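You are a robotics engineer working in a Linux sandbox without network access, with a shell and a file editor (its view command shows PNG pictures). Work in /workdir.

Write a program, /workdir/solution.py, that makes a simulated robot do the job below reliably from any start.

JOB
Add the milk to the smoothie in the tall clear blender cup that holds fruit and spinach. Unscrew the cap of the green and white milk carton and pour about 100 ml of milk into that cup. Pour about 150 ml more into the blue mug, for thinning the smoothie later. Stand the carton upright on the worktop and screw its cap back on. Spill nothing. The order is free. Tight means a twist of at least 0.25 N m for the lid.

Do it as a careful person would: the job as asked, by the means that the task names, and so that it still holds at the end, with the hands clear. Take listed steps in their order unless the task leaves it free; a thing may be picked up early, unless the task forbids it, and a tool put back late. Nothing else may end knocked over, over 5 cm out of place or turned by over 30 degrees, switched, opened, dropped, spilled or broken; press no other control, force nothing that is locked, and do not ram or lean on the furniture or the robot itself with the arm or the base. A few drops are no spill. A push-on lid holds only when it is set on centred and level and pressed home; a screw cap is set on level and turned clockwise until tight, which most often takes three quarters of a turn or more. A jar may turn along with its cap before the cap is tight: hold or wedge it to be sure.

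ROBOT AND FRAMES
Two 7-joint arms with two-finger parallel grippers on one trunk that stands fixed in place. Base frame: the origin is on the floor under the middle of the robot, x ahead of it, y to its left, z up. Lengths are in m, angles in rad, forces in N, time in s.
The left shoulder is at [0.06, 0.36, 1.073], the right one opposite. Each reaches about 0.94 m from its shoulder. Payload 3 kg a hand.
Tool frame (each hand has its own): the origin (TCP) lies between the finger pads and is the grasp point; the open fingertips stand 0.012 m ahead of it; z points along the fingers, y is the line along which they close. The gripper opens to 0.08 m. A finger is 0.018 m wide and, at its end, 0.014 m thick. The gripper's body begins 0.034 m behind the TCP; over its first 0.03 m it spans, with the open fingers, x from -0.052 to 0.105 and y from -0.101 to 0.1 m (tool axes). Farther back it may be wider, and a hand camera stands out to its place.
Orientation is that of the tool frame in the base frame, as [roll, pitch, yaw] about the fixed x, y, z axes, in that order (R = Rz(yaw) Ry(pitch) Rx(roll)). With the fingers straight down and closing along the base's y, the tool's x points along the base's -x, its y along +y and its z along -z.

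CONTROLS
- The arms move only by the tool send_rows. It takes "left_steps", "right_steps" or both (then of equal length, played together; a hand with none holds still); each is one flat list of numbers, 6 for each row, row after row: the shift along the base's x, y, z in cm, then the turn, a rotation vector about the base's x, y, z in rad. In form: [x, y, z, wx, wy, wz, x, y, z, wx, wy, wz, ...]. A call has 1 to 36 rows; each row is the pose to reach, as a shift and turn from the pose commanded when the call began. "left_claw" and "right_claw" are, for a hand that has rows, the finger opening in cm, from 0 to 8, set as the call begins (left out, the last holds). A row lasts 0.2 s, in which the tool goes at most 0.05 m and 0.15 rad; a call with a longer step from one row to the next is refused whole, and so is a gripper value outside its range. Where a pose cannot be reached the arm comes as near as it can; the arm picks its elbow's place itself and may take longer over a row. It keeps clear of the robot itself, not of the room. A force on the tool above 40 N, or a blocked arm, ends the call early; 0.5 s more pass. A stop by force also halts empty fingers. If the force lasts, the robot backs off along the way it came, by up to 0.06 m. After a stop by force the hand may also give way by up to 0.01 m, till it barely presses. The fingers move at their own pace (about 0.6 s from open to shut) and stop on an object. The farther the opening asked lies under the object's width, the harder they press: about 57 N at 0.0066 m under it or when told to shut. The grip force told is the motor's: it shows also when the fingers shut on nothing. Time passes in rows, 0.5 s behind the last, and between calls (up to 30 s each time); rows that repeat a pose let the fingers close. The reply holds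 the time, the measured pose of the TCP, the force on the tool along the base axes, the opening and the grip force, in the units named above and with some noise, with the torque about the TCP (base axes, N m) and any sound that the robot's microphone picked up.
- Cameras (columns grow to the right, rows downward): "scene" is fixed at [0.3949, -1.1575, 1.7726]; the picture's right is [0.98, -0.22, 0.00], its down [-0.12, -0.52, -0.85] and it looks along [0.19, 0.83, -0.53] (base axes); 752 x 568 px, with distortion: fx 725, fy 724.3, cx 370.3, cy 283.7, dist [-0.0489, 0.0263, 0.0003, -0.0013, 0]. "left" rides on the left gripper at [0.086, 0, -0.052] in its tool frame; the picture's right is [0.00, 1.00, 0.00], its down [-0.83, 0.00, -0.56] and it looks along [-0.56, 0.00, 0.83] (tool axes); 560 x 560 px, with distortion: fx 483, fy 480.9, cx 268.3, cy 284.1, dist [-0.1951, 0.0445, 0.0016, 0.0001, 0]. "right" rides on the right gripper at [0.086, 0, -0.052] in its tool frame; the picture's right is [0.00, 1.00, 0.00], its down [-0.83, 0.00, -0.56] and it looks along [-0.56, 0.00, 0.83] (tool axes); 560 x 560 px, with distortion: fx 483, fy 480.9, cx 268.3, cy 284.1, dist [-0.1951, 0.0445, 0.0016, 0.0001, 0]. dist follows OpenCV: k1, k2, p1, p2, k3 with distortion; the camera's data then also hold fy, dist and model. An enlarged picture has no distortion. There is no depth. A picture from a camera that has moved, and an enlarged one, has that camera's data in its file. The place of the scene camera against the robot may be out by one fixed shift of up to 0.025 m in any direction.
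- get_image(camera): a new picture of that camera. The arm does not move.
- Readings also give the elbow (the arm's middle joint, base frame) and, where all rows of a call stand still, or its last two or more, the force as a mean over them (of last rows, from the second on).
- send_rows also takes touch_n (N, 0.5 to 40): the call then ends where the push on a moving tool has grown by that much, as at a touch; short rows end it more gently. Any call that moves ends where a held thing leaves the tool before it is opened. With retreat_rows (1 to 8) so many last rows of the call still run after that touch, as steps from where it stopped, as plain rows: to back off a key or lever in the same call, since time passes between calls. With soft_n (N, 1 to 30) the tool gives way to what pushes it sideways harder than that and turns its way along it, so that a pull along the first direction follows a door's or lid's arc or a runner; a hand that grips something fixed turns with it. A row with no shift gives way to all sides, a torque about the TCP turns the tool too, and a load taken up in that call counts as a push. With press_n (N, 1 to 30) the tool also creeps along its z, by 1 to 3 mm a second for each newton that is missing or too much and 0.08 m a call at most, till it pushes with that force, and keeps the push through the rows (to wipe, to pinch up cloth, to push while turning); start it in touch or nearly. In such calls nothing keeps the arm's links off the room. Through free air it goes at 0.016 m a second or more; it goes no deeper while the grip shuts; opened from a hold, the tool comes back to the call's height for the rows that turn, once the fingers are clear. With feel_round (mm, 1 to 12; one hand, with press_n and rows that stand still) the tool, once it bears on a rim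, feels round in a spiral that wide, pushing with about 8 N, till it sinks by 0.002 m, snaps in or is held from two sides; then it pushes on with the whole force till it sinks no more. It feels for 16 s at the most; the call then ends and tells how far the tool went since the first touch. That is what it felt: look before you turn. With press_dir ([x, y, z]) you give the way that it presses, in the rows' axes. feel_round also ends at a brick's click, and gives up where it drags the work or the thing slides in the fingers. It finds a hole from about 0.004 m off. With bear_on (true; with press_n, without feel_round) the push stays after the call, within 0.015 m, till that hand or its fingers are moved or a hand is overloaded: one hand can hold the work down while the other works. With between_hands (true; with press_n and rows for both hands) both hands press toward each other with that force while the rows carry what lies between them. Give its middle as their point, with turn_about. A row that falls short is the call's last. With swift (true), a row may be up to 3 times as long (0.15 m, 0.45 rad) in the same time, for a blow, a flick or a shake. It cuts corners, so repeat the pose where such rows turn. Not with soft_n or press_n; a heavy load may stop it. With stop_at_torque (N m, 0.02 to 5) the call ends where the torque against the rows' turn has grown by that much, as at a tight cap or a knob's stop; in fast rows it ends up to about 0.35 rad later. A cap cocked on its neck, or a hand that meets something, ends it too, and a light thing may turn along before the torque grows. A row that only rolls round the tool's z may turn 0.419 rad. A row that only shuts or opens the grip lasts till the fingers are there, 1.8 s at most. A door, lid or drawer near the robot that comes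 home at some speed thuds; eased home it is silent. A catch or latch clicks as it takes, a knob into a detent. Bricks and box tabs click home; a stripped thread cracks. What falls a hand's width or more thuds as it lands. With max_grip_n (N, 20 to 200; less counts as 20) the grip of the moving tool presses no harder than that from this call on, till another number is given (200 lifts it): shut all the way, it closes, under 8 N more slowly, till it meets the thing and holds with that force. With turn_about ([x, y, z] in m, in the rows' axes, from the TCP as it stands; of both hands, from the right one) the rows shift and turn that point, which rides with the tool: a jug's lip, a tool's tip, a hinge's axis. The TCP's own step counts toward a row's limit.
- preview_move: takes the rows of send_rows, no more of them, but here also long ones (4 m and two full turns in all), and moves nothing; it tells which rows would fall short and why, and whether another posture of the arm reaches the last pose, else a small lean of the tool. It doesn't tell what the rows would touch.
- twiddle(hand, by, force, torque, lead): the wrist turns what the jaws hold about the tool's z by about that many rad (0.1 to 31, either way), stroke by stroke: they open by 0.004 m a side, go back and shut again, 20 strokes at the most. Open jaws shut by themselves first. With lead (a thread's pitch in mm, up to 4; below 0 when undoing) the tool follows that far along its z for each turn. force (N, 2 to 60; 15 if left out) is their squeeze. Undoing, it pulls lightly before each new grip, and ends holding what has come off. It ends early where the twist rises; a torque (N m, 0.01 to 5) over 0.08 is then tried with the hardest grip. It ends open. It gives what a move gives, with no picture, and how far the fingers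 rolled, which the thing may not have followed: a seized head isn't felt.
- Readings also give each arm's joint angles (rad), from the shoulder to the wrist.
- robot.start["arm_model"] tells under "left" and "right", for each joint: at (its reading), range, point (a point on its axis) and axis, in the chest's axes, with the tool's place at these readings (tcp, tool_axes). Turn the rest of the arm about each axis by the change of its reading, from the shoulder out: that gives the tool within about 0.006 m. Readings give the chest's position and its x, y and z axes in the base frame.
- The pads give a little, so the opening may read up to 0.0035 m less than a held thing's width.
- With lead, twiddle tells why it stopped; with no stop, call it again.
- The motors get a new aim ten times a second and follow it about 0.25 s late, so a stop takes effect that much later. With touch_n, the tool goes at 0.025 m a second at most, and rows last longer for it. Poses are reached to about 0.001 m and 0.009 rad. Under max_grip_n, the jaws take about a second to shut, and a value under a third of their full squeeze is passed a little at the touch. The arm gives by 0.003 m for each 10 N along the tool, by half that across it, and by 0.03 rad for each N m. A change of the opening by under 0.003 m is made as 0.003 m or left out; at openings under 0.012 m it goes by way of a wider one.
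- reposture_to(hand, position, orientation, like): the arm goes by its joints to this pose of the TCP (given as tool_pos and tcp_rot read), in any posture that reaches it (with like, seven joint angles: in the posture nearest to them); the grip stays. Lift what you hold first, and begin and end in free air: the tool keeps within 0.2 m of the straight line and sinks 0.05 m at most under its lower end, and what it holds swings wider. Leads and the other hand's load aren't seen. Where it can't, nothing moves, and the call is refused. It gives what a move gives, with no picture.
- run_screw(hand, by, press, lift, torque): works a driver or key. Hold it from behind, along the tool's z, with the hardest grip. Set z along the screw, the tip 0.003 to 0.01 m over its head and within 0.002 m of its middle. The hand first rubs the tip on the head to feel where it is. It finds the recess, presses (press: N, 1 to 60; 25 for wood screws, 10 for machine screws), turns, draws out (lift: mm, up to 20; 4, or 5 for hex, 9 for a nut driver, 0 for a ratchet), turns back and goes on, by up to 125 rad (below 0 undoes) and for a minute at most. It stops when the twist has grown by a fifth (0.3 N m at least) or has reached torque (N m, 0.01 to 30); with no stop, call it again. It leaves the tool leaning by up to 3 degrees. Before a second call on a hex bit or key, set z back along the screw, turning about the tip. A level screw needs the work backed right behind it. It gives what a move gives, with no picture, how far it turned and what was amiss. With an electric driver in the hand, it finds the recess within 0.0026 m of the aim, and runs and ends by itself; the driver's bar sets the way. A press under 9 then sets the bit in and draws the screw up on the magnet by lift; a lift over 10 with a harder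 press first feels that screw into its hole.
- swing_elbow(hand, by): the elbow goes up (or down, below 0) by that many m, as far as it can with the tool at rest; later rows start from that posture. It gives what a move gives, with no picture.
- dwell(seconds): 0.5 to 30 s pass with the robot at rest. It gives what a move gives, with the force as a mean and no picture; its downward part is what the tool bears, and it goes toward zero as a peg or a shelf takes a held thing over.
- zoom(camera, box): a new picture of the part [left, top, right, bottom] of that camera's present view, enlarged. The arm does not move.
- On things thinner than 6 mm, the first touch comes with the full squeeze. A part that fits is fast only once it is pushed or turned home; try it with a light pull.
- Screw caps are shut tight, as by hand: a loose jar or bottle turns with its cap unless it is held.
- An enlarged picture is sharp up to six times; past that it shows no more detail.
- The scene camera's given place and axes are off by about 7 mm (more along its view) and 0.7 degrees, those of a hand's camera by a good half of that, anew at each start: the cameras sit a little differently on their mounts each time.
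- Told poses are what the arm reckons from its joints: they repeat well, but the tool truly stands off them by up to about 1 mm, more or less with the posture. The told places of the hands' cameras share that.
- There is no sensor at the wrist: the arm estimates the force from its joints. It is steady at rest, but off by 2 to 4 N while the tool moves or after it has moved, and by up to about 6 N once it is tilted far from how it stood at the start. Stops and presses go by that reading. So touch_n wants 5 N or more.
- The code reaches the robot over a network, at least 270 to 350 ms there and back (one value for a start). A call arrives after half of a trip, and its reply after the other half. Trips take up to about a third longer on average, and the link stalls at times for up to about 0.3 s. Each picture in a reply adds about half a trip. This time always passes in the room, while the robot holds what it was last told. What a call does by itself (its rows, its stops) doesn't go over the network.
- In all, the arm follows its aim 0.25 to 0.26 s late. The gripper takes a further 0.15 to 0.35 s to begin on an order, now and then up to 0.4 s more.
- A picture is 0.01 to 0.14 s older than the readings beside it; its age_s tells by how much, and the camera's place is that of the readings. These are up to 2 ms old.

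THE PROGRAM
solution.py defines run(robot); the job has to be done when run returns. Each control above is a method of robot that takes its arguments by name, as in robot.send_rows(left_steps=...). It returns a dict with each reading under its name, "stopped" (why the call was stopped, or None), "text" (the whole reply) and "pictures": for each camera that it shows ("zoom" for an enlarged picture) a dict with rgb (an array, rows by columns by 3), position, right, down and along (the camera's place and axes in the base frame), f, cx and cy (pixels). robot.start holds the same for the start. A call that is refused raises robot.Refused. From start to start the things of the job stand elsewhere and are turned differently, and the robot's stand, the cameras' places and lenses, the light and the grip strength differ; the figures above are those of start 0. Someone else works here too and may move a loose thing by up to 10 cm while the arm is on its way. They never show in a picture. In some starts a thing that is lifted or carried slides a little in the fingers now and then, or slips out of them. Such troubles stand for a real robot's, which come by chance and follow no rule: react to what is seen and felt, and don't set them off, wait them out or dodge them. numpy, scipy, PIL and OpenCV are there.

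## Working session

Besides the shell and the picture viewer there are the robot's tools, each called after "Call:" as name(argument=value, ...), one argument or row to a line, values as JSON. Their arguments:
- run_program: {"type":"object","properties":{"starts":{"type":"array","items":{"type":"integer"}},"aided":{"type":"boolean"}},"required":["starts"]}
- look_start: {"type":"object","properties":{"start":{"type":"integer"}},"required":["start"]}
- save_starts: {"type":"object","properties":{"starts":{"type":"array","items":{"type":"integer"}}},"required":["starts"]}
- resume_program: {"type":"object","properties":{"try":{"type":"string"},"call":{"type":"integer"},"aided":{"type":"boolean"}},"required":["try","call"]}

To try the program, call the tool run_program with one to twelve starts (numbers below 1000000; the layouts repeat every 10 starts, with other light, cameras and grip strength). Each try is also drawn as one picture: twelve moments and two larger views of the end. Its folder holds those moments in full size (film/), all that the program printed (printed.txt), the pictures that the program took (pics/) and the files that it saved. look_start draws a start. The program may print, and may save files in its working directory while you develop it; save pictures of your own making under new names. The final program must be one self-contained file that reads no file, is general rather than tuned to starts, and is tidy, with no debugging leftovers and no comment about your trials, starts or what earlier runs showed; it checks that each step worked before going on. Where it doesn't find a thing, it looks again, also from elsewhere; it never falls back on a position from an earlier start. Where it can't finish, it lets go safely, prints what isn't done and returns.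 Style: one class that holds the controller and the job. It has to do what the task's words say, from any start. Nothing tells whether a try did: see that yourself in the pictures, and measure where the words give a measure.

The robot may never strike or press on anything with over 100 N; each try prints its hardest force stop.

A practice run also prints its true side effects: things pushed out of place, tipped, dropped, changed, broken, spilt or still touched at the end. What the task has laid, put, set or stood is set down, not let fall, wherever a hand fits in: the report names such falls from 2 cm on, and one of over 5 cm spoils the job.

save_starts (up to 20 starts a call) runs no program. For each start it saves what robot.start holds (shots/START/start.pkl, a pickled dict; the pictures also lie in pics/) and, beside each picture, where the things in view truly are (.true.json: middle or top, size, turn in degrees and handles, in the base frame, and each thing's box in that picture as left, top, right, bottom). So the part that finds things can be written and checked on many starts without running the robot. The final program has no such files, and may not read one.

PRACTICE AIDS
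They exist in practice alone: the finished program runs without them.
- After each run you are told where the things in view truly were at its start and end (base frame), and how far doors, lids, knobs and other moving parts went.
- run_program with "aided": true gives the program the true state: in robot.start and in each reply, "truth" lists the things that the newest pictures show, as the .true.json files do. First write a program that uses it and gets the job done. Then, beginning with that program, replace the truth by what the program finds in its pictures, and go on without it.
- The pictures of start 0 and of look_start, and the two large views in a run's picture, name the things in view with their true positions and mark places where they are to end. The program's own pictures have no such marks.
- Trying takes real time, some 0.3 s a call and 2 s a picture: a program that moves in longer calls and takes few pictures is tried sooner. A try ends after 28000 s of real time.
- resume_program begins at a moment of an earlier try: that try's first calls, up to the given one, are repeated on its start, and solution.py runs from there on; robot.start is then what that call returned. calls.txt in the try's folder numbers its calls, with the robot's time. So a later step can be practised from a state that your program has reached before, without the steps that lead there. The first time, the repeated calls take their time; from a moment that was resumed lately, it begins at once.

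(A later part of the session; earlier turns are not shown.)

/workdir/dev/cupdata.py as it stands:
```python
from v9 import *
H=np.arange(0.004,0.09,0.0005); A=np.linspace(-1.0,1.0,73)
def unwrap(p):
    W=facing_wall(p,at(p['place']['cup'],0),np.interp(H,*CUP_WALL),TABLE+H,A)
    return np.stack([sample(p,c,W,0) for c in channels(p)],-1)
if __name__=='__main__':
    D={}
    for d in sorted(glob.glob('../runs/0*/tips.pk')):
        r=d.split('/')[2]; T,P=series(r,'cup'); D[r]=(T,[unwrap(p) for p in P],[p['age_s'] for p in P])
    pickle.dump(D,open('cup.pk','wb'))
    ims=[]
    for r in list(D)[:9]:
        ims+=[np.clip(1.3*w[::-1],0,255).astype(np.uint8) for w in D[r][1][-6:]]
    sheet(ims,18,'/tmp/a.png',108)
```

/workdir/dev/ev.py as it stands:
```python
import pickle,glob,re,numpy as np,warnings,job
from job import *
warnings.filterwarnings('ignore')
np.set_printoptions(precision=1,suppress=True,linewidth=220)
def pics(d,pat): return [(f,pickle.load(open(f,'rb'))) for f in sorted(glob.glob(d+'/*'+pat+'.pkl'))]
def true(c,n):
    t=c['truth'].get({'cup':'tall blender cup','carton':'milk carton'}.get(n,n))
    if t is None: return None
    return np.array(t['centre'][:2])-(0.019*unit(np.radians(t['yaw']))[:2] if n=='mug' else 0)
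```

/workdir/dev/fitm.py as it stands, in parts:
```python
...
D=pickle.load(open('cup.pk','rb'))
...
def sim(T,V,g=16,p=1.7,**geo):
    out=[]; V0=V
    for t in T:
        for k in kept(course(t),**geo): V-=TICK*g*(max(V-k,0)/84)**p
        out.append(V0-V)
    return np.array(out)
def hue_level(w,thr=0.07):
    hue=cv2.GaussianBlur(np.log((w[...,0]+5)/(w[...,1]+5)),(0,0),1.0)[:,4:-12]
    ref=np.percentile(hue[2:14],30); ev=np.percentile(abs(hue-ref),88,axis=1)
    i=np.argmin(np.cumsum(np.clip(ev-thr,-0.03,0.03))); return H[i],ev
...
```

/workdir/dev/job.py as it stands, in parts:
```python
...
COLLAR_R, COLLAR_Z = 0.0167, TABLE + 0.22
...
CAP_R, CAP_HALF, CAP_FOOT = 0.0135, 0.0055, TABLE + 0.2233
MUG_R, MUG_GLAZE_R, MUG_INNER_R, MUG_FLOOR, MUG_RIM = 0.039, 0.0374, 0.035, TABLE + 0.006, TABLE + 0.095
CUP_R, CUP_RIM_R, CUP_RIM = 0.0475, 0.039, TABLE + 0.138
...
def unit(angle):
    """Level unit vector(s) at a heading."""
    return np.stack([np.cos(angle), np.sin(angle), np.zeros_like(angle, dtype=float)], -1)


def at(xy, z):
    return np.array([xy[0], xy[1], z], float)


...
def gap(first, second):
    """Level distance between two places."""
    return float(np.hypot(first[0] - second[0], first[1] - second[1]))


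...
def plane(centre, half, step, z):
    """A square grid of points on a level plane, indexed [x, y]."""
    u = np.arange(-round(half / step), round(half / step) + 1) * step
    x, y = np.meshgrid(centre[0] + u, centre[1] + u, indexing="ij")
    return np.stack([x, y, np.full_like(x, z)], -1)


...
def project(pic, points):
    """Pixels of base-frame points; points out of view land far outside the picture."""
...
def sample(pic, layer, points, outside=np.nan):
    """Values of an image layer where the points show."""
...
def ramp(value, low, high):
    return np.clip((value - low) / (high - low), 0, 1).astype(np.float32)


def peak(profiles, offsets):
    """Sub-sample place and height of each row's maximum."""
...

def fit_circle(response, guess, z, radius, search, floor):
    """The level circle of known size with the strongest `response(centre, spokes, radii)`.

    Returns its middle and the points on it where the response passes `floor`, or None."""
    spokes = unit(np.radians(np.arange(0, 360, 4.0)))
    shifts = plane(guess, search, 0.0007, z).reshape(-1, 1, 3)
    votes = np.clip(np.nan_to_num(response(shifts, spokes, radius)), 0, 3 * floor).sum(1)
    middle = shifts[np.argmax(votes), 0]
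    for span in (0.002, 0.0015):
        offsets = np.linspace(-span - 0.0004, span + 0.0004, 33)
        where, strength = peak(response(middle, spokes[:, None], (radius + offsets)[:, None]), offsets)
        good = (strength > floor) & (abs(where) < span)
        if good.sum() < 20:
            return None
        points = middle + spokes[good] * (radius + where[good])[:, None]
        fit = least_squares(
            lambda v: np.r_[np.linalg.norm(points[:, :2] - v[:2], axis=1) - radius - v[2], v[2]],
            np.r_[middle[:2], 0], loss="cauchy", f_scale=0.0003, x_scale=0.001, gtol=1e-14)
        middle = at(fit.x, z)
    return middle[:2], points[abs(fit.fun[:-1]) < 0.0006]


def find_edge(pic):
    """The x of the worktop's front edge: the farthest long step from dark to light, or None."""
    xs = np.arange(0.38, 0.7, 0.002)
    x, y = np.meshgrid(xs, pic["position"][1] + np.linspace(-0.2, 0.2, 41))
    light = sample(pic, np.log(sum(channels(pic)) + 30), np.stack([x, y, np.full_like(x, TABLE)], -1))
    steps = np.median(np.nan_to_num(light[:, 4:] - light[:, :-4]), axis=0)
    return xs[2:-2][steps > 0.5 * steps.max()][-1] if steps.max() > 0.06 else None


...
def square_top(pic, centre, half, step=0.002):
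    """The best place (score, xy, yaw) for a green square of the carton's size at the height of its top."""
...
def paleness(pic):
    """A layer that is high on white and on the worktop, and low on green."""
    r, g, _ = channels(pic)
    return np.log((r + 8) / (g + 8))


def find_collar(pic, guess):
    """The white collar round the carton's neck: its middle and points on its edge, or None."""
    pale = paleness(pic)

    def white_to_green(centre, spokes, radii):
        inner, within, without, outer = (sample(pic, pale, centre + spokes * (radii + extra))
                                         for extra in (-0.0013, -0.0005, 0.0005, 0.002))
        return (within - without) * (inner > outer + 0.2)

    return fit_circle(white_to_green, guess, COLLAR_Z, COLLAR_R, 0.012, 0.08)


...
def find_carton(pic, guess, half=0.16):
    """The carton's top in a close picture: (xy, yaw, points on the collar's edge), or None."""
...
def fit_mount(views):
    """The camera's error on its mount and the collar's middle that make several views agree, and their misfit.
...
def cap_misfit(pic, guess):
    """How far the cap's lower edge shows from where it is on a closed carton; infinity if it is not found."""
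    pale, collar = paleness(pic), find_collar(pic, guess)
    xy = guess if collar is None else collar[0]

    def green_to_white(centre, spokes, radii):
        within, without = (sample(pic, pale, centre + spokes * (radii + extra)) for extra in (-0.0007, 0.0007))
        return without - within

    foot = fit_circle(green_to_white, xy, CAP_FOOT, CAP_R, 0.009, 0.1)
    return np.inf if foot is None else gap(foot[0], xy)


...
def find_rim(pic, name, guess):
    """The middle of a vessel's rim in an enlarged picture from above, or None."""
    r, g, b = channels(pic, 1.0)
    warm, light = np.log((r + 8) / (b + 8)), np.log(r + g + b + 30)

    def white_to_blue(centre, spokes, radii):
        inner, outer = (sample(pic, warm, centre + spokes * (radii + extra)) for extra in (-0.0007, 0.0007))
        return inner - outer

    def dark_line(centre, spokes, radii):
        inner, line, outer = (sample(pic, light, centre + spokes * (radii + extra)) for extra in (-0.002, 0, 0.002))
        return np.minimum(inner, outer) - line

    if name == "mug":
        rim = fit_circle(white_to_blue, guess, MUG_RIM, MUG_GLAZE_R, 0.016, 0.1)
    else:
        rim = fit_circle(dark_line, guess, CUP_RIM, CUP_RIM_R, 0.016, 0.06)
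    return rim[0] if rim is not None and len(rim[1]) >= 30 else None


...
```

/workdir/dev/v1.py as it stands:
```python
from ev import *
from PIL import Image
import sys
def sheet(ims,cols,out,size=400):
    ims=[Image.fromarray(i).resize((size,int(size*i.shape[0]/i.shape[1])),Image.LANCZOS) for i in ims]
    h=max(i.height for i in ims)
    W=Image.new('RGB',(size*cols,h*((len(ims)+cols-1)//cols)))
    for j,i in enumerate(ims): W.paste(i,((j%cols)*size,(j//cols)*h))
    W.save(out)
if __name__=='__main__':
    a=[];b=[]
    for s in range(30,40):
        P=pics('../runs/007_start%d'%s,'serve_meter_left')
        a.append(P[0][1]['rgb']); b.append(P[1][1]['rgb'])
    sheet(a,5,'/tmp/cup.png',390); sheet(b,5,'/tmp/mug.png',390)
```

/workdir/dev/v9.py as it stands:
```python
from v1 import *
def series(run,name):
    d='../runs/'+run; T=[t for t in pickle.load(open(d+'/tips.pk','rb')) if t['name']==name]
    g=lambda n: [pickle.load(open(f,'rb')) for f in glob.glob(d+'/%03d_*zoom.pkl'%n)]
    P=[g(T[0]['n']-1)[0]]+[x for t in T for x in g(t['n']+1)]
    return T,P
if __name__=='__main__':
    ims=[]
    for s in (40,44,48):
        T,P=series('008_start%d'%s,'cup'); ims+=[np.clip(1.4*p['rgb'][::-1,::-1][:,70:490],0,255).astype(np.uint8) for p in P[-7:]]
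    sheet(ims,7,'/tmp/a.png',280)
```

```bash
cd /workdir/dev && grep -n "##" ../runs/008_start46/log.txt | cut -c1-330 | head -50; tail -20 ../runs/008_start46/printed.txt | cut -c1-300
```

```text
3:   ## scan['left', ['mug', 'cup']] -> [] {'mug': [0.594, 0.2742], 'cup': [0.858, 0.0941]} yaw None handle 25 edge 0.4860000000000001 spot None None mount {'left': [0.0, 0.0, 0.0, 0.0, 0.0, 0.0], 'right': [0.0, 0.0, 0.0, 0.0, 0.0, 0.0]}
46:   ## scan['left', ['mug', 'cup']] -> [] {'mug': [0.594, 0.2733], 'cup': [0.858, 0.0993]} yaw None handle 25 edge 0.4860000000000001 spot None None mount {'left': [0.0, 0.0, 0.0, 0.0, 0.0, 0.0], 'right': [0.0, 0.0, 0.0, 0.0, 0.0, 0.0]}
50:   ## scan['right', ['carton']] -> [] {'mug': [0.594, 0.2733], 'cup': [0.858, 0.0993], 'carton': [0.526, -0.2331]} yaw 80.0 handle 25 edge 0.4860000000000001 spot None None mount {'left': [0.0, 0.0, 0.0, 0.0, 0.0, 0.0], 'right': [0.0, 0.0, 0.0, 0.0, 0.0, 0.0]}
57:   ## sight_carton['right'] -> False {'mug': [0.594, 0.2733], 'cup': [0.858, 0.0993], 'carton': [0.5259, -0.2355]} yaw 79.4 handle 25 edge 0.4860000000000001 spot None None mount {'left': [0.0, 0.0, 0.0, 0.0, 0.0, 0.0], 'right': [0.0, 0.0, 0.0, 0.0, 0.0, 0.0]}
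61:   ## scan['right', ['carton']] -> [] {'mug': [0.594, 0.2733], 'cup': [0.858, 0.0993], 'carton': [0.526, -0.232]} yaw 80.0 handle 25 edge 0.4860000000000001 spot None None mount {'left': [0.0, 0.0, 0.0, 0.0, 0.0, 0.0], 'right': [0.0, 0.0, 0.0, 0.0, 0.0, 0.0]}
68:   ## sight_carton['right'] -> False {'mug': [0.594, 0.2733], 'cup': [0.858, 0.0993], 'carton': [0.5258, -0.2353]} yaw 79.4 handle 25 edge 0.4860000000000001 spot None None mount {'left': [0.0, 0.0, 0.0, 0.0, 0.0, 0.0], 'right': [0.0, 0.0, 0.0, 0.0, 0.0, 0.0]}
72:   ## scan['right', ['carton']] -> [] {'mug': [0.594, 0.2733], 'cup': [0.858, 0.0993], 'carton': [0.526, -0.2315]} yaw 80.0 handle 25 edge 0.4860000000000001 spot None None mount {'left': [0.0, 0.0, 0.0, 0.0, 0.0, 0.0], 'right': [0.0, 0.0, 0.0, 0.0, 0.0, 0.0]}
79:   ## sight_carton['right'] -> False {'mug': [0.594, 0.2733], 'cup': [0.858, 0.0993], 'carton': [0.526, -0.2353]} yaw 79.4 handle 25 edge 0.4860000000000001 spot None None mount {'left': [0.0, 0.0, 0.0, 0.0, 0.0, 0.0], 'right': [0.0, 0.0, 0.0, 0.0, 0.0, 0.0]}
83:   ## scan['right', ['carton']] -> [] {'mug': [0.594, 0.2733], 'cup': [0.858, 0.0993], 'carton': [0.526, -0.233]} yaw 80.0 handle 25 edge 0.4860000000000001 spot None None mount {'left': [0.0, 0.0, 0.0, 0.0, 0.0, 0.0], 'right': [0.0, 0.0, 0.0, 0.0, 0.0, 0.0]}
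90:   ## sight_carton['right'] -> False {'mug': [0.594, 0.2733], 'cup': [0.858, 0.0993], 'carton': [0.5256, -0.2356]} yaw 79.4 handle 25 edge 0.4860000000000001 spot None None mount {'left': [0.0, 0.0, 0.0, 0.0, 0.0, 0.0], 'right': [0.0, 0.0, 0.0, 0.0, 0.0, 0.0]}
6 {'cup': 100, 'mug': 150}
FAILED t 166.1 RuntimeError('the carton could not be taken')
{'cup': 0, 'mug': 0} left 760
weigh RuntimeError('the left hand does not reach its goal')
```

```bash
cd /workdir/dev && cat > t46.py <<'E'
from v1 import *
np.set_printoptions(precision=4,suppress=True)
P=pics('../runs/008_start46','sight_carton_right'); ims=[]
for k in range(0,12,3):
    views=[]
    for f,p in P[k:k+3]:
        fo=find_carton(p,p['place']['carton']); views.append((p,fo[2])); print(f[-40:],fo[0],len(fo[2]),true(p,'carton'),p['age_s'])
        im=p['rgb'].copy()
        for u in project(p,fo[2]): cv2.circle(im,(int(u[0]),int(u[1])),1,(255,0,0),-1)
        c=project(p,at(fo[0],COLLAR_Z)).astype(int); 
        if k<6: ims.append(im[max(0,c[1]-110):c[1]+110,c[0]-110:c[0]+110])
    print(fit_mount(views))
sheet(ims,3,'/tmp/a.png',440)
E
python3 t46.py
```

```text
/049_carry_by_top_sight_carton_right.pkl [ 0.5214 -0.2339] 50 [ 0.522 -0.236] 0.032
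/051_carry_by_top_sight_carton_right.pkl [ 0.5259 -0.2355] 55 [ 0.522 -0.236] 0.025Traceback (most recent call last):
  File "/workdir/dev/t46.py", line 7, in <module>
    fo=find_carton(p,p['place']['carton']); views.append((p,fo[2])); print(f[-40:],fo[0],len(fo[2]),true(p,'carton'),p['age_s'])
                                                            ~~^^^
TypeError: 'NoneType' object is not subscriptable
```

```bash
cd /workdir/dev && cat > t46.py <<'E'
from v1 import *
np.set_printoptions(precision=4,suppress=True)
P=pics('../runs/008_start46','sight_carton_right'); ims=[]
for f,p in P[:6]:
    sc=square_top(p,p['place']['carton'],0.16); col=find_collar(p,sc[1]); col2=find_collar(p,p['place']['carton']); print(f[-40:],sc,col and (col[0],len(col[1])),col2 and (col2[0],len(col2[1])))
    im=p['rgb'].copy()
    if col:
        for u in project(p,col[1]): cv2.circle(im,(int(u[0]),int(u[1])),1,(255,0,0),-1)
    ims.append(im)
sheet(ims,3,'/tmp/a.png',560)
E
python3 t46.py
```

```text
/049_carry_by_top_sight_carton_right.pkl (0.8699411749839783, array([ 0.522 , -0.2331]), np.float64(1.3962634015954636)) (array([ 0.5214, -0.2339]), 50) (array([ 0.5214, -0.2339]), 50)
/051_carry_by_top_sight_carton_right.pkl (0.9119482636451721, array([ 0.5254, -0.2359]), np.float64(1.3962634015954636)) (array([ 0.5259, -0.2355]), 55) (array([ 0.5259, -0.2355]), 55)
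/053_carry_by_top_sight_carton_right.pkl (0.7270963191986084, array([ 0.5259, -0.2355]), np.float64(1.3962634015954636)) None None
/058_carry_by_top_sight_carton_right.pkl (0.8668646812438965, array([ 0.522, -0.234]), np.float64(1.3962634015954636)) (array([ 0.5213, -0.2341]), 49) (array([ 0.5213, -0.2341]), 49)
/060_carry_by_top_sight_carton_right.pkl (0.9149072766304016, array([ 0.5253, -0.2341]), np.float64(1.3962634015954636)) (array([ 0.5258, -0.2353]), 57) (array([ 0.5258, -0.2352]), 56)
/062_carry_by_top_sight_carton_right.pkl (0.7280982136726379, array([ 0.5258, -0.2353]), np.float64(1.3962634015954636)) None None
```

View /tmp/a.png

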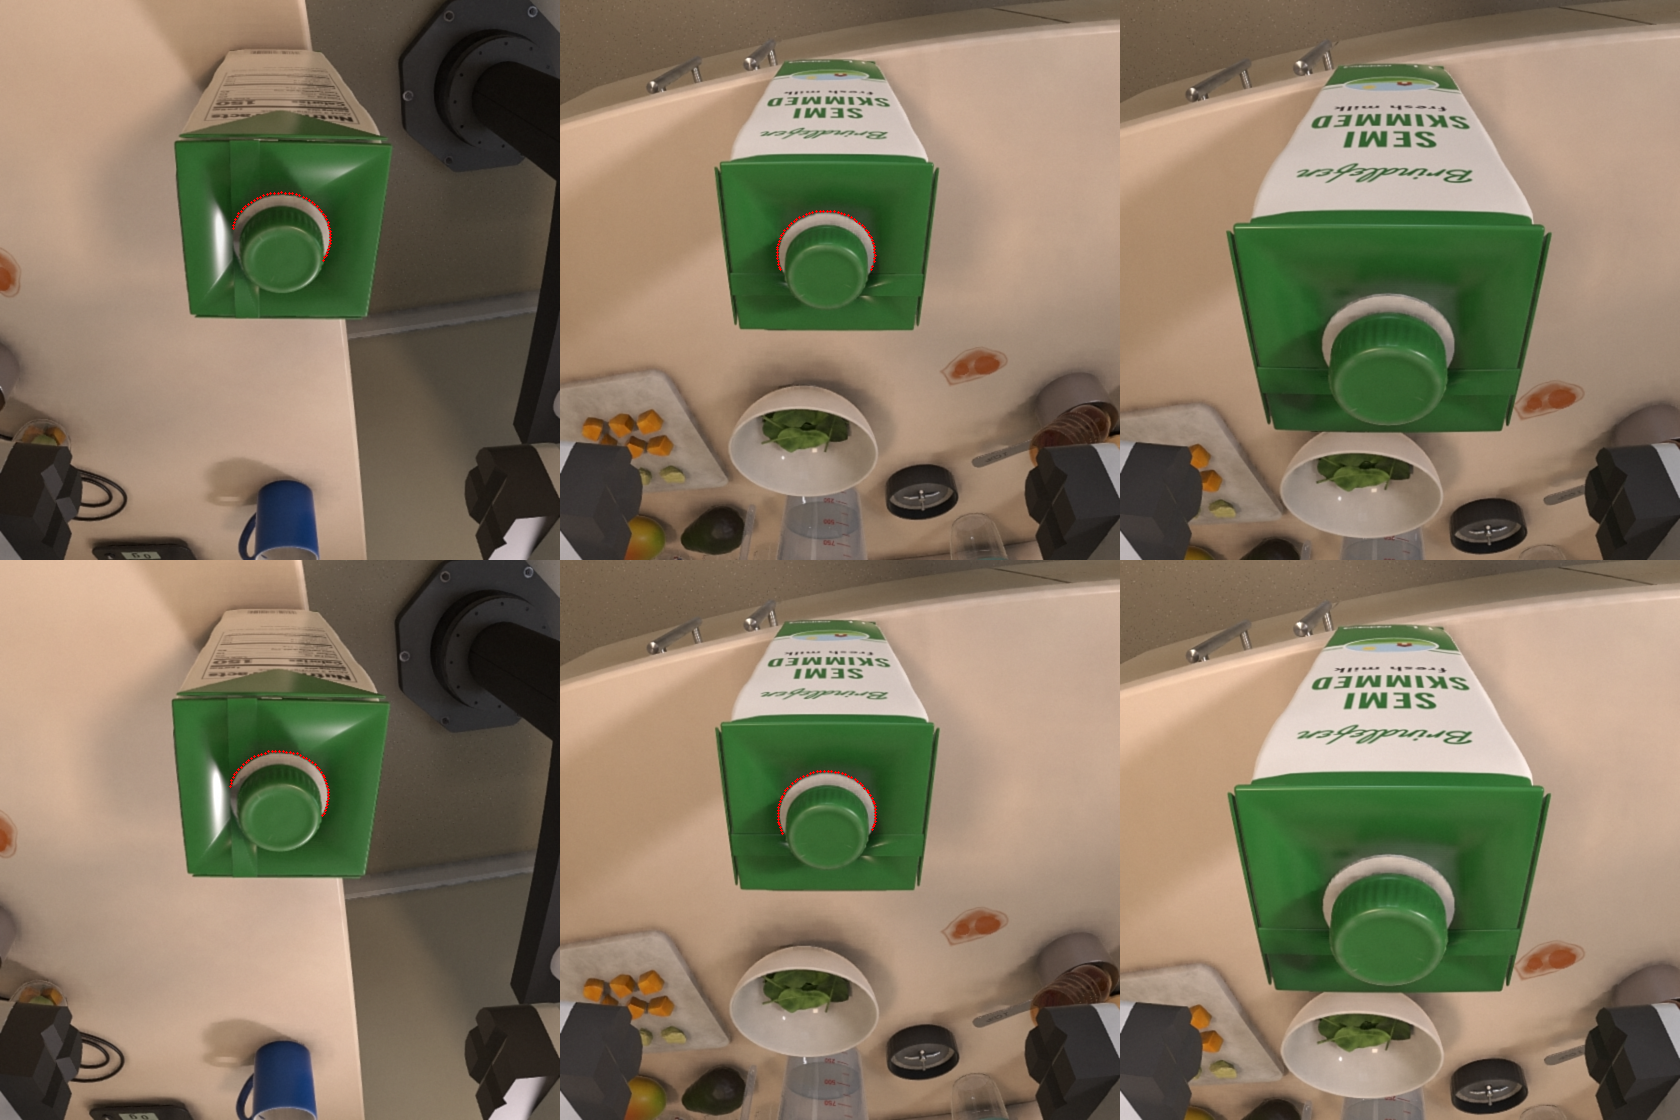

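```bash
cd /workdir/dev && cat > t46.py <<'E'
from v1 import *
np.set_printoptions(precision=4,suppress=True)
P=pics('../runs/008_start46','sight_carton_right'); ims=[]
f,pic=P[2]
pale=paleness(pic)
def resp(centre, spokes, radii):
    inner, within, without, outer = (sample(pic, pale, centre + spokes * (radii + extra)) for extra in (-0.0013, -0.0005, 0.0005, 0.002))
    return (within - without) * (inner > outer + 0.2)
spokes = unit(np.radians(np.arange(0, 360, 4.0)))
g=plane(pic['place']['carton'],0.012,0.0007,COLLAR_Z); shifts=g.reshape(-1,1,3)
v=np.clip(np.nan_to_num(resp(shifts,spokes,COLLAR_R)),0,0.24).sum(1); print(v.max(),shifts[v.argmax()])
m=shifts[v.argmax(),0]; off=np.linspace(-0.0024,0.0024,33)
w,s=peak(resp(m,spokes[:,None],(COLLAR_R+off)[:,None]),off); print(np.round(1e3*w,1),np.round(s,2))
c=project(pic,m).astype(int)
ims=[pic['rgb'][c[1]-110:c[1]+110,c[0]-110:c[0]+110], np.dstack([np.uint8(255*ramp(pale,-1,0.3))]*3)[c[1]-110:c[1]+110,c[0]-110:c[0]+110].copy(),np.dstack([np.uint8(255*v/v.max()).reshape(g.shape[:2])]*3)]
for u in project(pic,m+spokes*COLLAR_R): cv2.circle(ims[1],(int(u[0]-c[0]+110),int(u[1]-c[1]+110)),1,(255,0,0),-1)
sheet(ims,3,'/tmp/a.png',500)
E
python3 t46.py
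```

```text
6.2489066 [[ 0.5266 -0.2369  1.12  ]]
[-2.2 -2.2 -2.2 -2.2 -2.2 -2.2 -2.2 -2.2 -2.2 -2.2 -2.2  0.7 -0.1 -1.2 -2.4 -2.2 -2.2  2.4  2.4  2.4  2.4  2.4  2.4  2.3  2.2  2.   1.8  1.7  1.6  1.4  1.3  1.2  1.1  1.1  0.9  0.8  0.7  0.7  0.6  0.5  0.3  0.3  0.1
  0.1  0.   0.1 -0.  -0.1 -0.1 -0.2  2.1 -0.2 -0.3 -0.3 -0.3 -0.2 -0.2 -0.1 -0.   0.   0.1  0.3  0.4  0.6  0.7  0.8  0.9  1.1  1.2  1.4  1.6  1.8  2.3 -2.2 -2.2 -2.2 -2.2 -2.2 -2.2 -2.2 -2.2 -2.2 -2.2 -2.2 -2.2 -2.2
 -2.2 -2.2 -2.2 -2.2] [-0.   -0.   -0.   -0.   -0.   -0.    0.   -0.    0.   -0.   -0.    0.06  0.09  0.13  0.07 -0.   -0.    0.02  0.05  0.11  0.18  0.24  0.3   0.31  0.27  0.27  0.28  0.26  0.23  0.22  0.21  0.16  0.14  0.15  0.18  0.18
  0.17  0.18  0.19  0.18  0.2   0.18  0.2   0.2   0.2   0.18  0.17  0.16  0.16  0.14  0.15  0.17  0.19  0.22  0.25  0.31  0.35  0.37  0.42  0.46  0.46  0.44  0.45  0.46  0.51  0.51  0.51  0.53  0.52  0.49  0.45  0.41
  0.31  0.    0.    0.    0.   -0.    0.    0.    0.   -0.    0.   -0.    0.    0.   -0.    0.   -0.    0.  ]
```

View /tmp/a.png

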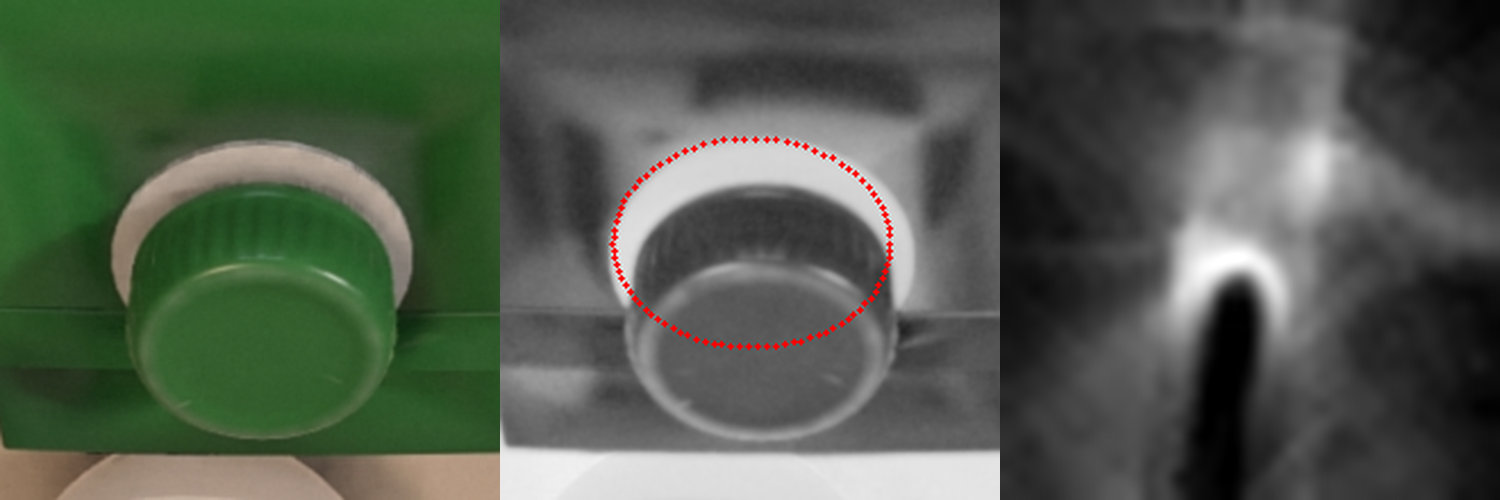

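```bash
cd /workdir/dev && cp job.py job_v2.py && python3 - <<'E'
s=open('job.py').read()
old=s[s.index('def fit_circle('):s.index('def find_edge(')]
new='''def fit_circle(response, guess, z, radii, search, floor):
    """The level circle, of about one of the `radii`, with the strongest `response(centre, spokes, radii)`.

    Returns its middle and the points on it where the response passes `floor`, or None."""
    spokes = unit(np.radians(np.arange(0, 360, 4.0)))
    shifts = plane(guess, search, 0.0007, z).reshape(-1, 1, 3)
    votes = [np.clip(np.nan_to_num(response(shifts, spokes, r)), 0, 3 * floor).sum(1) for r in radii]
    k, i = np.unravel_index(np.argmax(votes), np.shape(votes))
    middle, radius = shifts[i, 0], radii[k]
    for span in (0.002, 0.0015):
        offsets = np.linspace(-span - 0.0004, span + 0.0004, 33)
        where, strength = peak(response(middle, spokes[:, None], (radius + offsets)[:, None]), offsets)
        good = (strength > floor) & (abs(where) < span)
        if good.sum() < 20:
            return None
        points = middle + spokes[good] * (radius + where[good])[:, None]
        fit = least_squares(
            lambda v: np.r_[np.linalg.norm(points[:, :2] - v[:2], axis=1) - radius - v[2], v[2]],
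            np.r_[middle[:2], 0], loss="cauchy", f_scale=0.0003, x_scale=0.001, gtol=1e-14)
        middle, radius = at(fit.x, z), radius + fit.x[2]
    return middle[:2], points[abs(fit.fun[:-1]) < 0.0006]


'''
s=s.replace(old,new)
s=s.replace('COLLAR_Z, COLLAR_R, 0.012, 0.08)','COLLAR_Z, COLLAR_R * np.linspace(0.9, 1.1, 5), 0.012, 0.08)')
s=s.replace('CAP_FOOT, CAP_R, 0.009','CAP_FOOT, [CAP_R], 0.009').replace('MUG_RIM, MUG_GLAZE_R, 0.016','MUG_RIM, [MUG_GLAZE_R], 0.016').replace('CUP_RIM, CUP_RIM_R, 0.016','CUP_RIM, [CUP_RIM_R], 0.016')
open('job.py','w').write(s)
E
cat > t47.py <<'E'
from v1 import *
import time
from multiprocessing import Pool
np.set_printoptions(precision=1,suppress=True)
def one(d):
    out=[]
    for h in('right','left'):
        P=pics(d,'sight_carton_'+h)[:3]
        if len(P)<3: continue
        views=[]; t0=time.process_time()
        for f,p in P:
            fo=find_carton(p,p['place']['carton'])
            if fo is None: out.append('NONE'); break
            views.append((p,fo[2]))
        else:
            e,xy,m=fit_mount(views); out.append('%s n%s mis %.2f e%s err %s %.2fs'%(h[0],[len(v[1]) for v in views],1e3*m,1e3*e[:3],1e3*(xy-true(P[-1][1],'carton')),(time.process_time()-t0)/3))
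    return d[-11:]+' '+' | '.join(out)
with Pool(8) as p:
    for o in p.map(one,sorted(glob.glob('../runs/00[78]_start*'))): print(o)
E
nproc; python3 t47.py
```

```text
2
007_start30 r n[58, 60, 57] mis 0.14 e[3.5 0.1 3. ] err [-0.1  0.4] 0.24s | l n[59, 63, 57] mis 0.15 e[ 2.   4.6 -0.5] err [-0.5  1.2] 0.23s
007_start31 r n[61, 61, 50] mis 0.20 e[-4.9 -2.5  5.5] err [-0.5  0.5] 0.23s | l n[60, 60, 56] mis 0.15 e[-2.3  0.2  6.5] err [ 0.1 -0.7] 0.24s
007_start32 r n[61, 60, 58] mis 0.23 e[-1.5 -0.7 -2.4] err [ 0.2 -0.5] 0.24s | l n[57, 59, 56] mis 0.15 e[-1.3  1.5  7.1] err [ 0.3 -0.5] 0.23s
007_start33 r n[60, 60, 54] mis 0.16 e[4.6 1.1 2.8] err [-0.3  0.4] 0.24s | l n[57, 60, 54] mis 0.17 e[-0.8 -2.5  8.5] err [-0.3  0.9] 0.23s
007_start34 r n[63, 60, 54] mis 0.23 e[ 2.5 -0.8 -5.2] err [0.2 0.4] 0.24s | l n[59, 60, 55] mis 0.19 e[1.9 3.  0.9] err [0.4 0.7] 0.23s
007_start35 r n[59, 62, 55] mis 0.21 e[-1.6 -3.9  2.3] err [-0.4 -0.2] 0.23s | l n[60, 62, 57] mis 0.17 e[ 9.2  0.1 -4.2] err [-0.1 -0.4] 0.24s
007_start36 r n[52, 62, 58] mis 0.17 e[ 2.6 -2.4 -0.6] err [-0.4  0.4] 0.23s | l n[59, 60, 54] mis 0.17 e[3.4 3.3 1.7] err [-0.7  1.1] 0.24s
007_start37 r n[60, 60, 47] mis 0.13 e[-4.2  1.4  6.9] err [-0.4  0.1] 0.22s | l n[59, 61, 56] mis 0.16 e[ 4.3  1.7 -1.9] err [ 0.2 -0.6] 0.24s
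007_start38 r n[61, 60, 61] mis 1.95 e[ 7.6  0.7 22.5] err [2.1 0.7] 0.24s | l n[59, 59, 57] mis 0.15 e[-4.1  1.4  6.8] err [ 1.  -0.1] 0.24s
007_start39 r n[52, 57, 51] mis 0.18 e[ 4.2 -1.9 -0.1] err [-0.2  0.2] 0.25s | l n[61, 58, 57] mis 0.20 e[ 2.4  0.3 -3.3] err [-0.1  0.6] 0.24s
008_start40 r n[54, 60, 57] mis 0.13 e[-7.9  2.   4.7] err [ 0.4 -0.5] 0.25s | l n[59, 62, 57] mis 0.14 e[1.5 0.1 3.1] err [ 0.6 -1. ] 0.23s
008_start41 r n[58, 58, 50] mis 0.14 e[1.5 3.6 6.3] err [0.6 0.9] 0.25s | l n[61, 62, 57] mis 0.16 e[ 3.4 -0.9 -3.3] err [0.3 1.1] 0.23s
008_start42 r n[55, 59, 55] mis 0.17 e[ 0.8 -1.3  7.2] err [-0.5  0. ] 0.24s | l n[58, 61, 56] mis 0.14 e[-4.5 -2.7  3.6] err [-1.2 -0.9] 0.23s
008_start43 r n[61, 59, 54] mis 0.14 e[3.4 2.4 5.8] err [ 0.1 -0.7] 0.24s | l n[58, 62, 57] mis 0.15 e[ 2.3 -2.3  5.1] err [ 0.9 -0.6] 0.24s
008_start44 r n[61, 59, 54] mis 0.18 e[-0.4  2.1  1.6] err [0.2 0.1] 0.24s | l n[58, 59, 56] mis 0.15 e[-0.1  1.4  7.7] err [-0.6  0.1] 0.23s
008_start45 r n[59, 60, 55] mis 0.20 e[3.1 3.3 4.8] err [-0.2  0.1] 0.24s | l n[60, 60, 54] mis 0.17 e[-2.1 -3.8  3.5] err [0.6 1.9] 0.23s
008_start46 r n[51, 61, 55] mis 0.15 e[-3.7 -1.1 10.1] err [ 0.8 -0.5] 0.24s
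008_start47 r n[61, 61, 49] mis 0.19 e[-3.4 -0.3  5.3] err [-0.8 -0.3] 0.24s | l n[56, 59, 56] mis 0.17 e[-2.   3.7  4. ] err [-0.5  0.9] 0.22s
008_start48 r n[61, 59, 62] mis 2.03 e[ 6.1  4.6 19.7] err [ 1.8 -0.5] 0.24s | l n[58, 59, 56] mis 0.17 e[ 5.5  3.8 -1.5] err [-0.2  0.4] 0.22s
008_start49 r n[52, 59, 55] mis 0.18 e[ 2.2  0.3 -2.4] err [-0.1 -0.5] 0.24s | l n[60, 56, 54] mis 0.14 e[1.1 2.2 2.9] err [-0.1  0.2] 0.21s
```

```bash
cd /workdir/dev && cat > t46.py <<'E'
from v1 import *
ims=[]
for d in('../runs/007_start38','../runs/008_start48'):
  for f,p in pics(d,'sight_carton_right')[:3]:
    fo=find_carton(p,p['place']['carton']); im=p['rgb'].copy()
    for u in project(p,fo[2]): cv2.circle(im,(int(u[0]),int(u[1])),1,(255,0,0),-1)
    c=project(p,at(fo[0],COLLAR_Z)).astype(int); ims.append(im[max(0,c[1]-110):c[1]+110,c[0]-110:c[0]+110])
sheet(ims,3,'/tmp/a.png',330)
E
python3 t46.py
```

```text
(no output)
```

View /tmp/a.png

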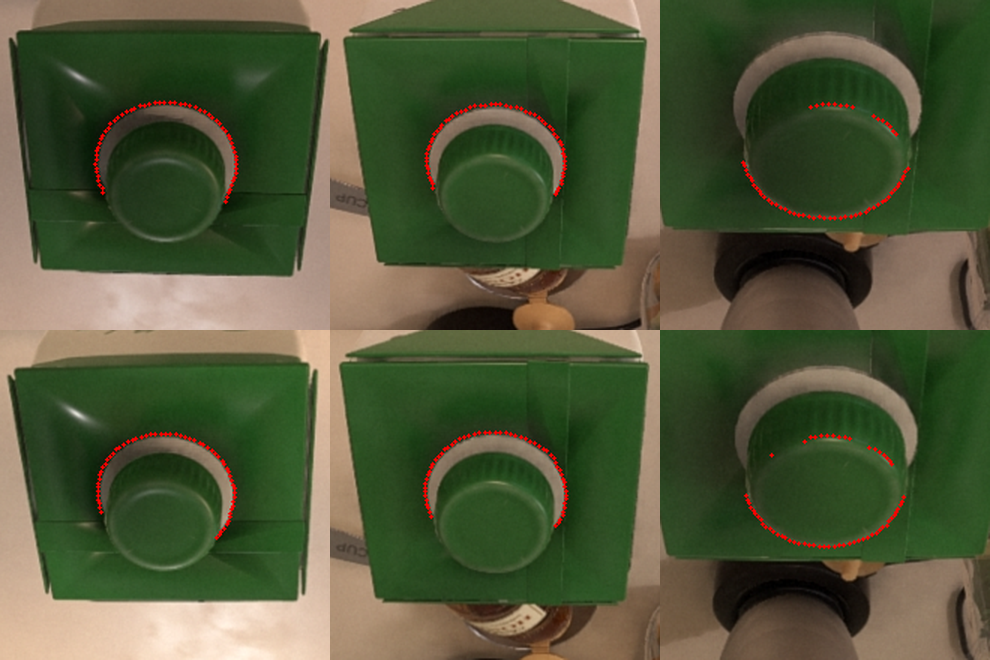

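```bash
cd /workdir/dev && python3 - <<'E'
s=open('job.py').read()
s=s.replace('''    pale = paleness(pic)

    def white_to_green(''','''    pale = paleness(pic)
    white = np.percentile(sample(pic, pale, plane(guess, 0.022, 0.001, COLLAR_Z), -1), 97) - 0.2

    def white_to_green(''')
s=s.replace("return (within - without) * (inner > outer + 0.2)","return (within - without) * (inner > np.maximum(white, outer + 0.2))")
open('job.py','w').write(s)
E
cat > t48.py <<'E'
from v1 import *
import job_v2
from multiprocessing import Pool
def one(d):
    o=[]
    for f,p in pics(d,'glance_*')+pics(d,'screw_on_left'):
        t=true(p,'carton'); a=find_carton(p,p['place']['carton']); 
        if a is None or t is None: o.append(f.split('/')[-1][:20]+(' NONE' if a is None else ' notruth'))
        else: o.append('%.1f/%d'%(1e3*gap(a[0],t),len(a[2])))
        if 'screw_on' in f: o.append('cap %.1f'%(1e3*cap_misfit(p,p['place']['carton'])))
    return d[-11:]+' '+' '.join(o)
with Pool(2) as p:
    for o in p.map(one,sorted(glob.glob('../runs/00[78]_start*'))): print(o)
E
python3 t47.py | cut -c1-150; python3 t48.py
```

```text
007_start30 r n[55, 56, 55] mis 0.13 e[3.7 0.1 2.8] err [-0.1  0.4] 0.23s | l n[58, 57, 54] mis 0.13 e[ 2.3  4.6 -0.7] err [-0.6  1.1] 0.23s
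007_start31 r n[57, 57, 50] mis 0.19 e[-4.9 -2.5  5.5] err [-0.5  0.5] 0.24s | l n[57, 57, 55] mis 0.15 e[-2.2  0.2  6.4] err [ 0.2 -0.7] 0.25s
007_start32 r n[56, 57, 56] mis 0.23 e[-1.4 -0.7 -2.4] err [ 0.2 -0.5] 0.24s | l n[57, 56, 55] mis 0.14 e[-1.2  1.5  7. ] err [ 0.3 -0.5] 0.25s
007_start33 r n[56, 58, 55] mis 0.16 e[4.7 1.1 2.7] err [-0.3  0.4] 0.24s | l n[57, 56, 54] mis 0.17 e[-0.7 -2.5  8.5] err [-0.3  0.9] 0.24s
007_start34 r n[56, 57, 53] mis 0.22 e[ 2.5 -0.8 -5.3] err [0.2 0.4] 0.24s | l n[57, 56, 54] mis 0.17 e[2.  3.1 0.8] err [0.5 0.7] 0.25s
007_start35 r n[55, 57, 54] mis 0.22 e[-1.6 -3.9  2.3] err [-0.3 -0.1] 0.23s | l n[59, 57, 56] mis 0.16 e[ 9.3  0.2 -4.2] err [-0.1 -0.4] 0.23s
007_start36 r n[48, 56, 55] mis 0.15 e[ 2.9 -2.4 -0.8] err [-0.4  0.4] 0.24s | l n[57, 57, 53] mis 0.16 e[3.5 3.3 1.6] err [-0.7  1.1] 0.25s
007_start37 r n[57, 57, 48] mis 0.13 e[-4.1  1.4  6.9] err [-0.4  0.1] 0.24s | l n[57, 57, 55] mis 0.16 e[ 4.3  1.7 -2. ] err [ 0.1 -0.6] 0.25s
007_start38 r n[57, 57, 53] mis 0.14 e[ 4.3 -1.8  5.3] err [0.4 0.2] 0.24s | l n[57, 57, 56] mis 0.15 e[-4.1  1.4  6.8] err [ 1.  -0.1] 0.25s
007_start39 r n[51, 56, 51] mis 0.18 e[ 4.2 -1.9 -0. ] err [-0.2  0.2] 0.25s | l n[57, 57, 55] mis 0.19 e[ 2.5  0.3 -3.4] err [-0.2  0.6] 0.26s
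008_start40 r n[53, 58, 56] mis 0.13 e[-7.8  2.   4.6] err [ 0.4 -0.5] 0.26s | l n[58, 56, 56] mis 0.13 e[ 1.6 -0.   3. ] err [ 0.6 -1. ] 0.25s
008_start41 r n[55, 56, 50] mis 0.14 e[1.6 3.6 6.3] err [0.6 0.9] 0.26s | l n[57, 57, 56] mis 0.15 e[ 3.4 -0.9 -3.4] err [0.3 1.1] 0.25s
008_start42 r n[54, 57, 55] mis 0.16 e[ 1.1 -1.3  7. ] err [-0.4  0. ] 0.25s | l n[57, 58, 55] mis 0.12 e[-4.4 -2.8  3.5] err [-1.2 -0.9] 0.24s
008_start43 r n[57, 57, 53] mis 0.14 e[3.5 2.4 5.6] err [ 0.1 -0.7] 0.27s | l n[57, 57, 56] mis 0.14 e[ 2.5 -2.3  5. ] err [ 0.9 -0.6] 0.26s
008_start44 r n[57, 55, 54] mis 0.18 e[-0.3  2.1  1.5] err [0.2 0.1] 0.27s | l n[57, 57, 55] mis 0.15 e[-0.1  1.4  7.6] err [-0.6  0.1] 0.25s
008_start45 r n[57, 58, 54] mis 0.20 e[3.  3.3 4.8] err [-0.2  0.1] 0.25s | l n[56, 56, 53] mis 0.15 e[-2.  -3.8  3.4] err [0.6 1.9] 0.24s
008_start46 r n[47, 57, 55] mis 0.13 e[-3.5 -1.1  9.9] err [ 0.8 -0.5] 0.25s
008_start47 r n[58, 58, 49] mis 0.19 e[-3.4 -0.3  5.3] err [-0.8 -0.3] 0.25s | l n[56, 57, 55] mis 0.17 e[-1.9  3.7  3.9] err [-0.5  0.9] 0.24s
008_start48 r n[57, 57, 53] mis 0.16 e[1.9 3.1 2.7] err [ 0.4 -0.2] 0.25s | l n[58, 56, 55] mis 0.17 e[ 5.6  3.7 -1.6] err [-0.2  0.4] 0.24s
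008_start49 r n[50, 56, 56] mis 0.18 e[ 2.2  0.3 -2.4] err [-0.1 -0.5] 0.25s | l n[57, 56, 55] mis 0.13 e[1.2 2.2 2.8] err [-0.1  0.2] 0.23s
007_start30 1.3/55 1.7/55 11.2/60 10.7/50
007_start31 0.8/53 1.1/52 0.9/67 0.8/57
007_start32 0.7/55 1.1/54 1.0/63 0.7/47
007_start33 0.9/55 1.0/54 1.6/64 1.4/55
007_start34 0.8/54 1.3/53 2.2/63 2.9/54
007_start35 0.4/56 0.2/54 1.2/66 1.4/58
007_start36 1.3/53 1.1/53 0.8/67 1.2/56
007_start37 0.7/55 0.7/55 0.1/61 1.7/55
007_start38 0.9/56 1.9/55 1.2/65 1.1/55
007_start39 0.7/55 0.5/55 0.9/64 1.1/57
008_start40 0.7/52 1.0/55 1.5/53 1.3/71 2.8/70 2.5/52 cap 0.2
008_start41 1.1/50 1.5/49 1.1/55 1.5/53 1.4/71 1.7/72
008_start42 0.6/50 1.6/55 0.8/54 0.6/71 0.9/71 1.3/54 cap 0.1
008_start43 0.6/47 1.0/55 0.5/55 0.8/69 1.7/70 2.8/53 cap 0.2
008_start44 0.2/54 0.5/55 0.8/55 1.8/69 0.6/69 0.9/53 cap 0.2
008_start45 0.5/52 2.1/54 1.6/51
008_start46 
008_start47 0.7/46 1.1/55 1.0/54 0.9/71 1.1/71 0.6/54 cap 0.2
008_start48 0.4/51 0.4/55 0.4/55 1.3/70 1.5/70 1.5/55 cap 0.2
008_start49 0.6/51 0.2/54 0.3/54 1.5/67 0.4/67 1.0/55 cap 0.1
```

```bash
cd /workdir/dev && cat > t49.py <<'E'
from fitm import *
V0=dict(zip(D,[766,836,767,729,688,758,772,730,688]))
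for r in D:
    T=D[r][0]; S=np.r_[0,sim(T,V0[r],15.57,1.242,w=0.0657,lip=0.0045)]
    print(r[-2:],' '.join('%.0f:%.0f/%.0f'%(s,1e3*hue_level(w)[0],1e3*hue_level(w,0.055)[0]) for s,w in zip(S,D[r][1])))
E
python3 t49.py; python3 mugl.py; python3 cupdata.py
```

```text
40 0:9/9 0:9/9 0:9/9 0:9/9 1:9/9 5:10/9 14:14/13 25:20/19 36:26/25 47:33/33 58:38/37 69:47/46 86:65/61
41 0:8/7 0:8/7 4:7/7 14:12/11 27:21/20 35:24/18 40:27/27
42 0:10/9 0:10/9 0:9/9 0:10/9 1:10/9 5:10/9 13:18/14 27:22/21 36:25/25 45:30/29 57:35/34
43 0:9/8 0:9/8 0:9/8 0:9/8 0:9/8 0:9/9 1:9/8 7:11/10 16:14/14 25:20/20 35:24/24 46:30/30 57:35/34
44 0:7/6 0:7/6 0:7/6 0:7/6 0:7/7 0:7/6 0:7/4 0:7/4 2:7/7 10:11/9 22:17/17 32:22/21 40:27/25 48:31/29
45 0:9/9 0:9/8 0:9/9 0:9/8 0:9/8 3:9/8 10:13/13 18:16/15 24:19/19 33:23/22 42:30/29 49:30/28
47 0:8/8 0:8/8 0:8/7 0:8/7 1:8/7 8:9/8 19:18/16 32:23/22 42:25/25 55:34/33
48 0:7/6 0:7/6 0:7/6 0:7/6 0:7/6 0:7/6 2:4/4 10:8/8 20:17/17 27:20/19 37:24/24 47:29/29 55:34/34
49 0:11/10 0:11/11 0:11/10 0:11/10 0:11/10 0:11/10 0:11/10 0:11/10 2:11/11 8:11/10 20:19/18 33:24/24 43:30/26 55:34/33 63:37/37
40 0:6.0(1) 4:10.8(7) 18:12.8(10) 29:15.2(11) 41:19.6(11) 53:21.2(10) 64:24.4(10) 76:27.6(8) 86:30.8(10) 98:34.0(10) 110:36.0(11) 122:40.0(9) 134:43.2(10) 143:46.4(12)
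41 0:6.0(6) 4:6.0(4) 14:12.8(9) 21:14.0(9) 28:16.8(8) 37:18.4(10) 45:21.6(9) 53:24.4(10) 61:26.4(9) 71:29.6(9) 78:31.6(10) 90:34.0(9) 100:36.4(10) 109:38.8(10) 118:41.2(9) 135:46.8(12)
42 0:6.8(5) 5:10.8(7) 19:13.6(10) 29:15.6(10) 42:19.6(8) 54:21.6(8) 65:24.8(10) 76:27.6(9) 88:31.2(11) 100:33.2(9) 110:38.0(10) 123:40.0(11)
43 0:5.2(6) 3:9.2(6) 14:11.2(5) 25:14.8(5) 36:16.8(10) 45:20.0(8) 56:22.8(9) 67:26.0(9) 79:29.2(10) 90:30.8(9) 99:33.6(8) 110:37.2(11) 120:39.2(11) 130:41.6(10) 140:45.2(11)
44 0:4.4(7) 3:11.6(10) 14:11.2(6) 23:14.4(9) 37:18.0(11) 47:20.4(8) 57:22.8(13) 68:25.2(9) 79:28.0(10) 90:30.4(9) 101:32.8(7) 113:38.0(10) 125:40.8(9) 136:44.0(10) 149:47.2(10)
47 0:3.2(1) 5:11.6(8) 21:13.2(10) 34:16.8(10) 44:18.8(9) 54:22.0(9) 67:26.4(10) 77:28.0(9) 90:32.0(11) 102:34.8(9) 114:38.8(10) 126:41.2(10) 138:43.6(9) 150:47.2(9) 162:50.4(12)
48 0:4.4(2) 4:9.6(7) 19:12.4(9) 31:14.8(11) 40:17.6(11) 52:21.6(9) 62:22.4(7) 75:26.8(10) 85:29.6(7) 97:32.8(10) 108:35.6(10) 125:40.4(12)
49 0:3.2(3) 5:11.6(7) 19:13.2(10) 30:16.4(10) 41:19.2(11) 52:21.2(10) 63:26.0(10) 73:28.8(8) 84:30.4(9) 95:33.6(10) 106:36.8(10) 118:38.4(10) 131:42.8(6) 141:45.6(12)
[  3.8 -29.9] 3.8660975663610784
[  3.4 -14.1] 4.030629644770815
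```

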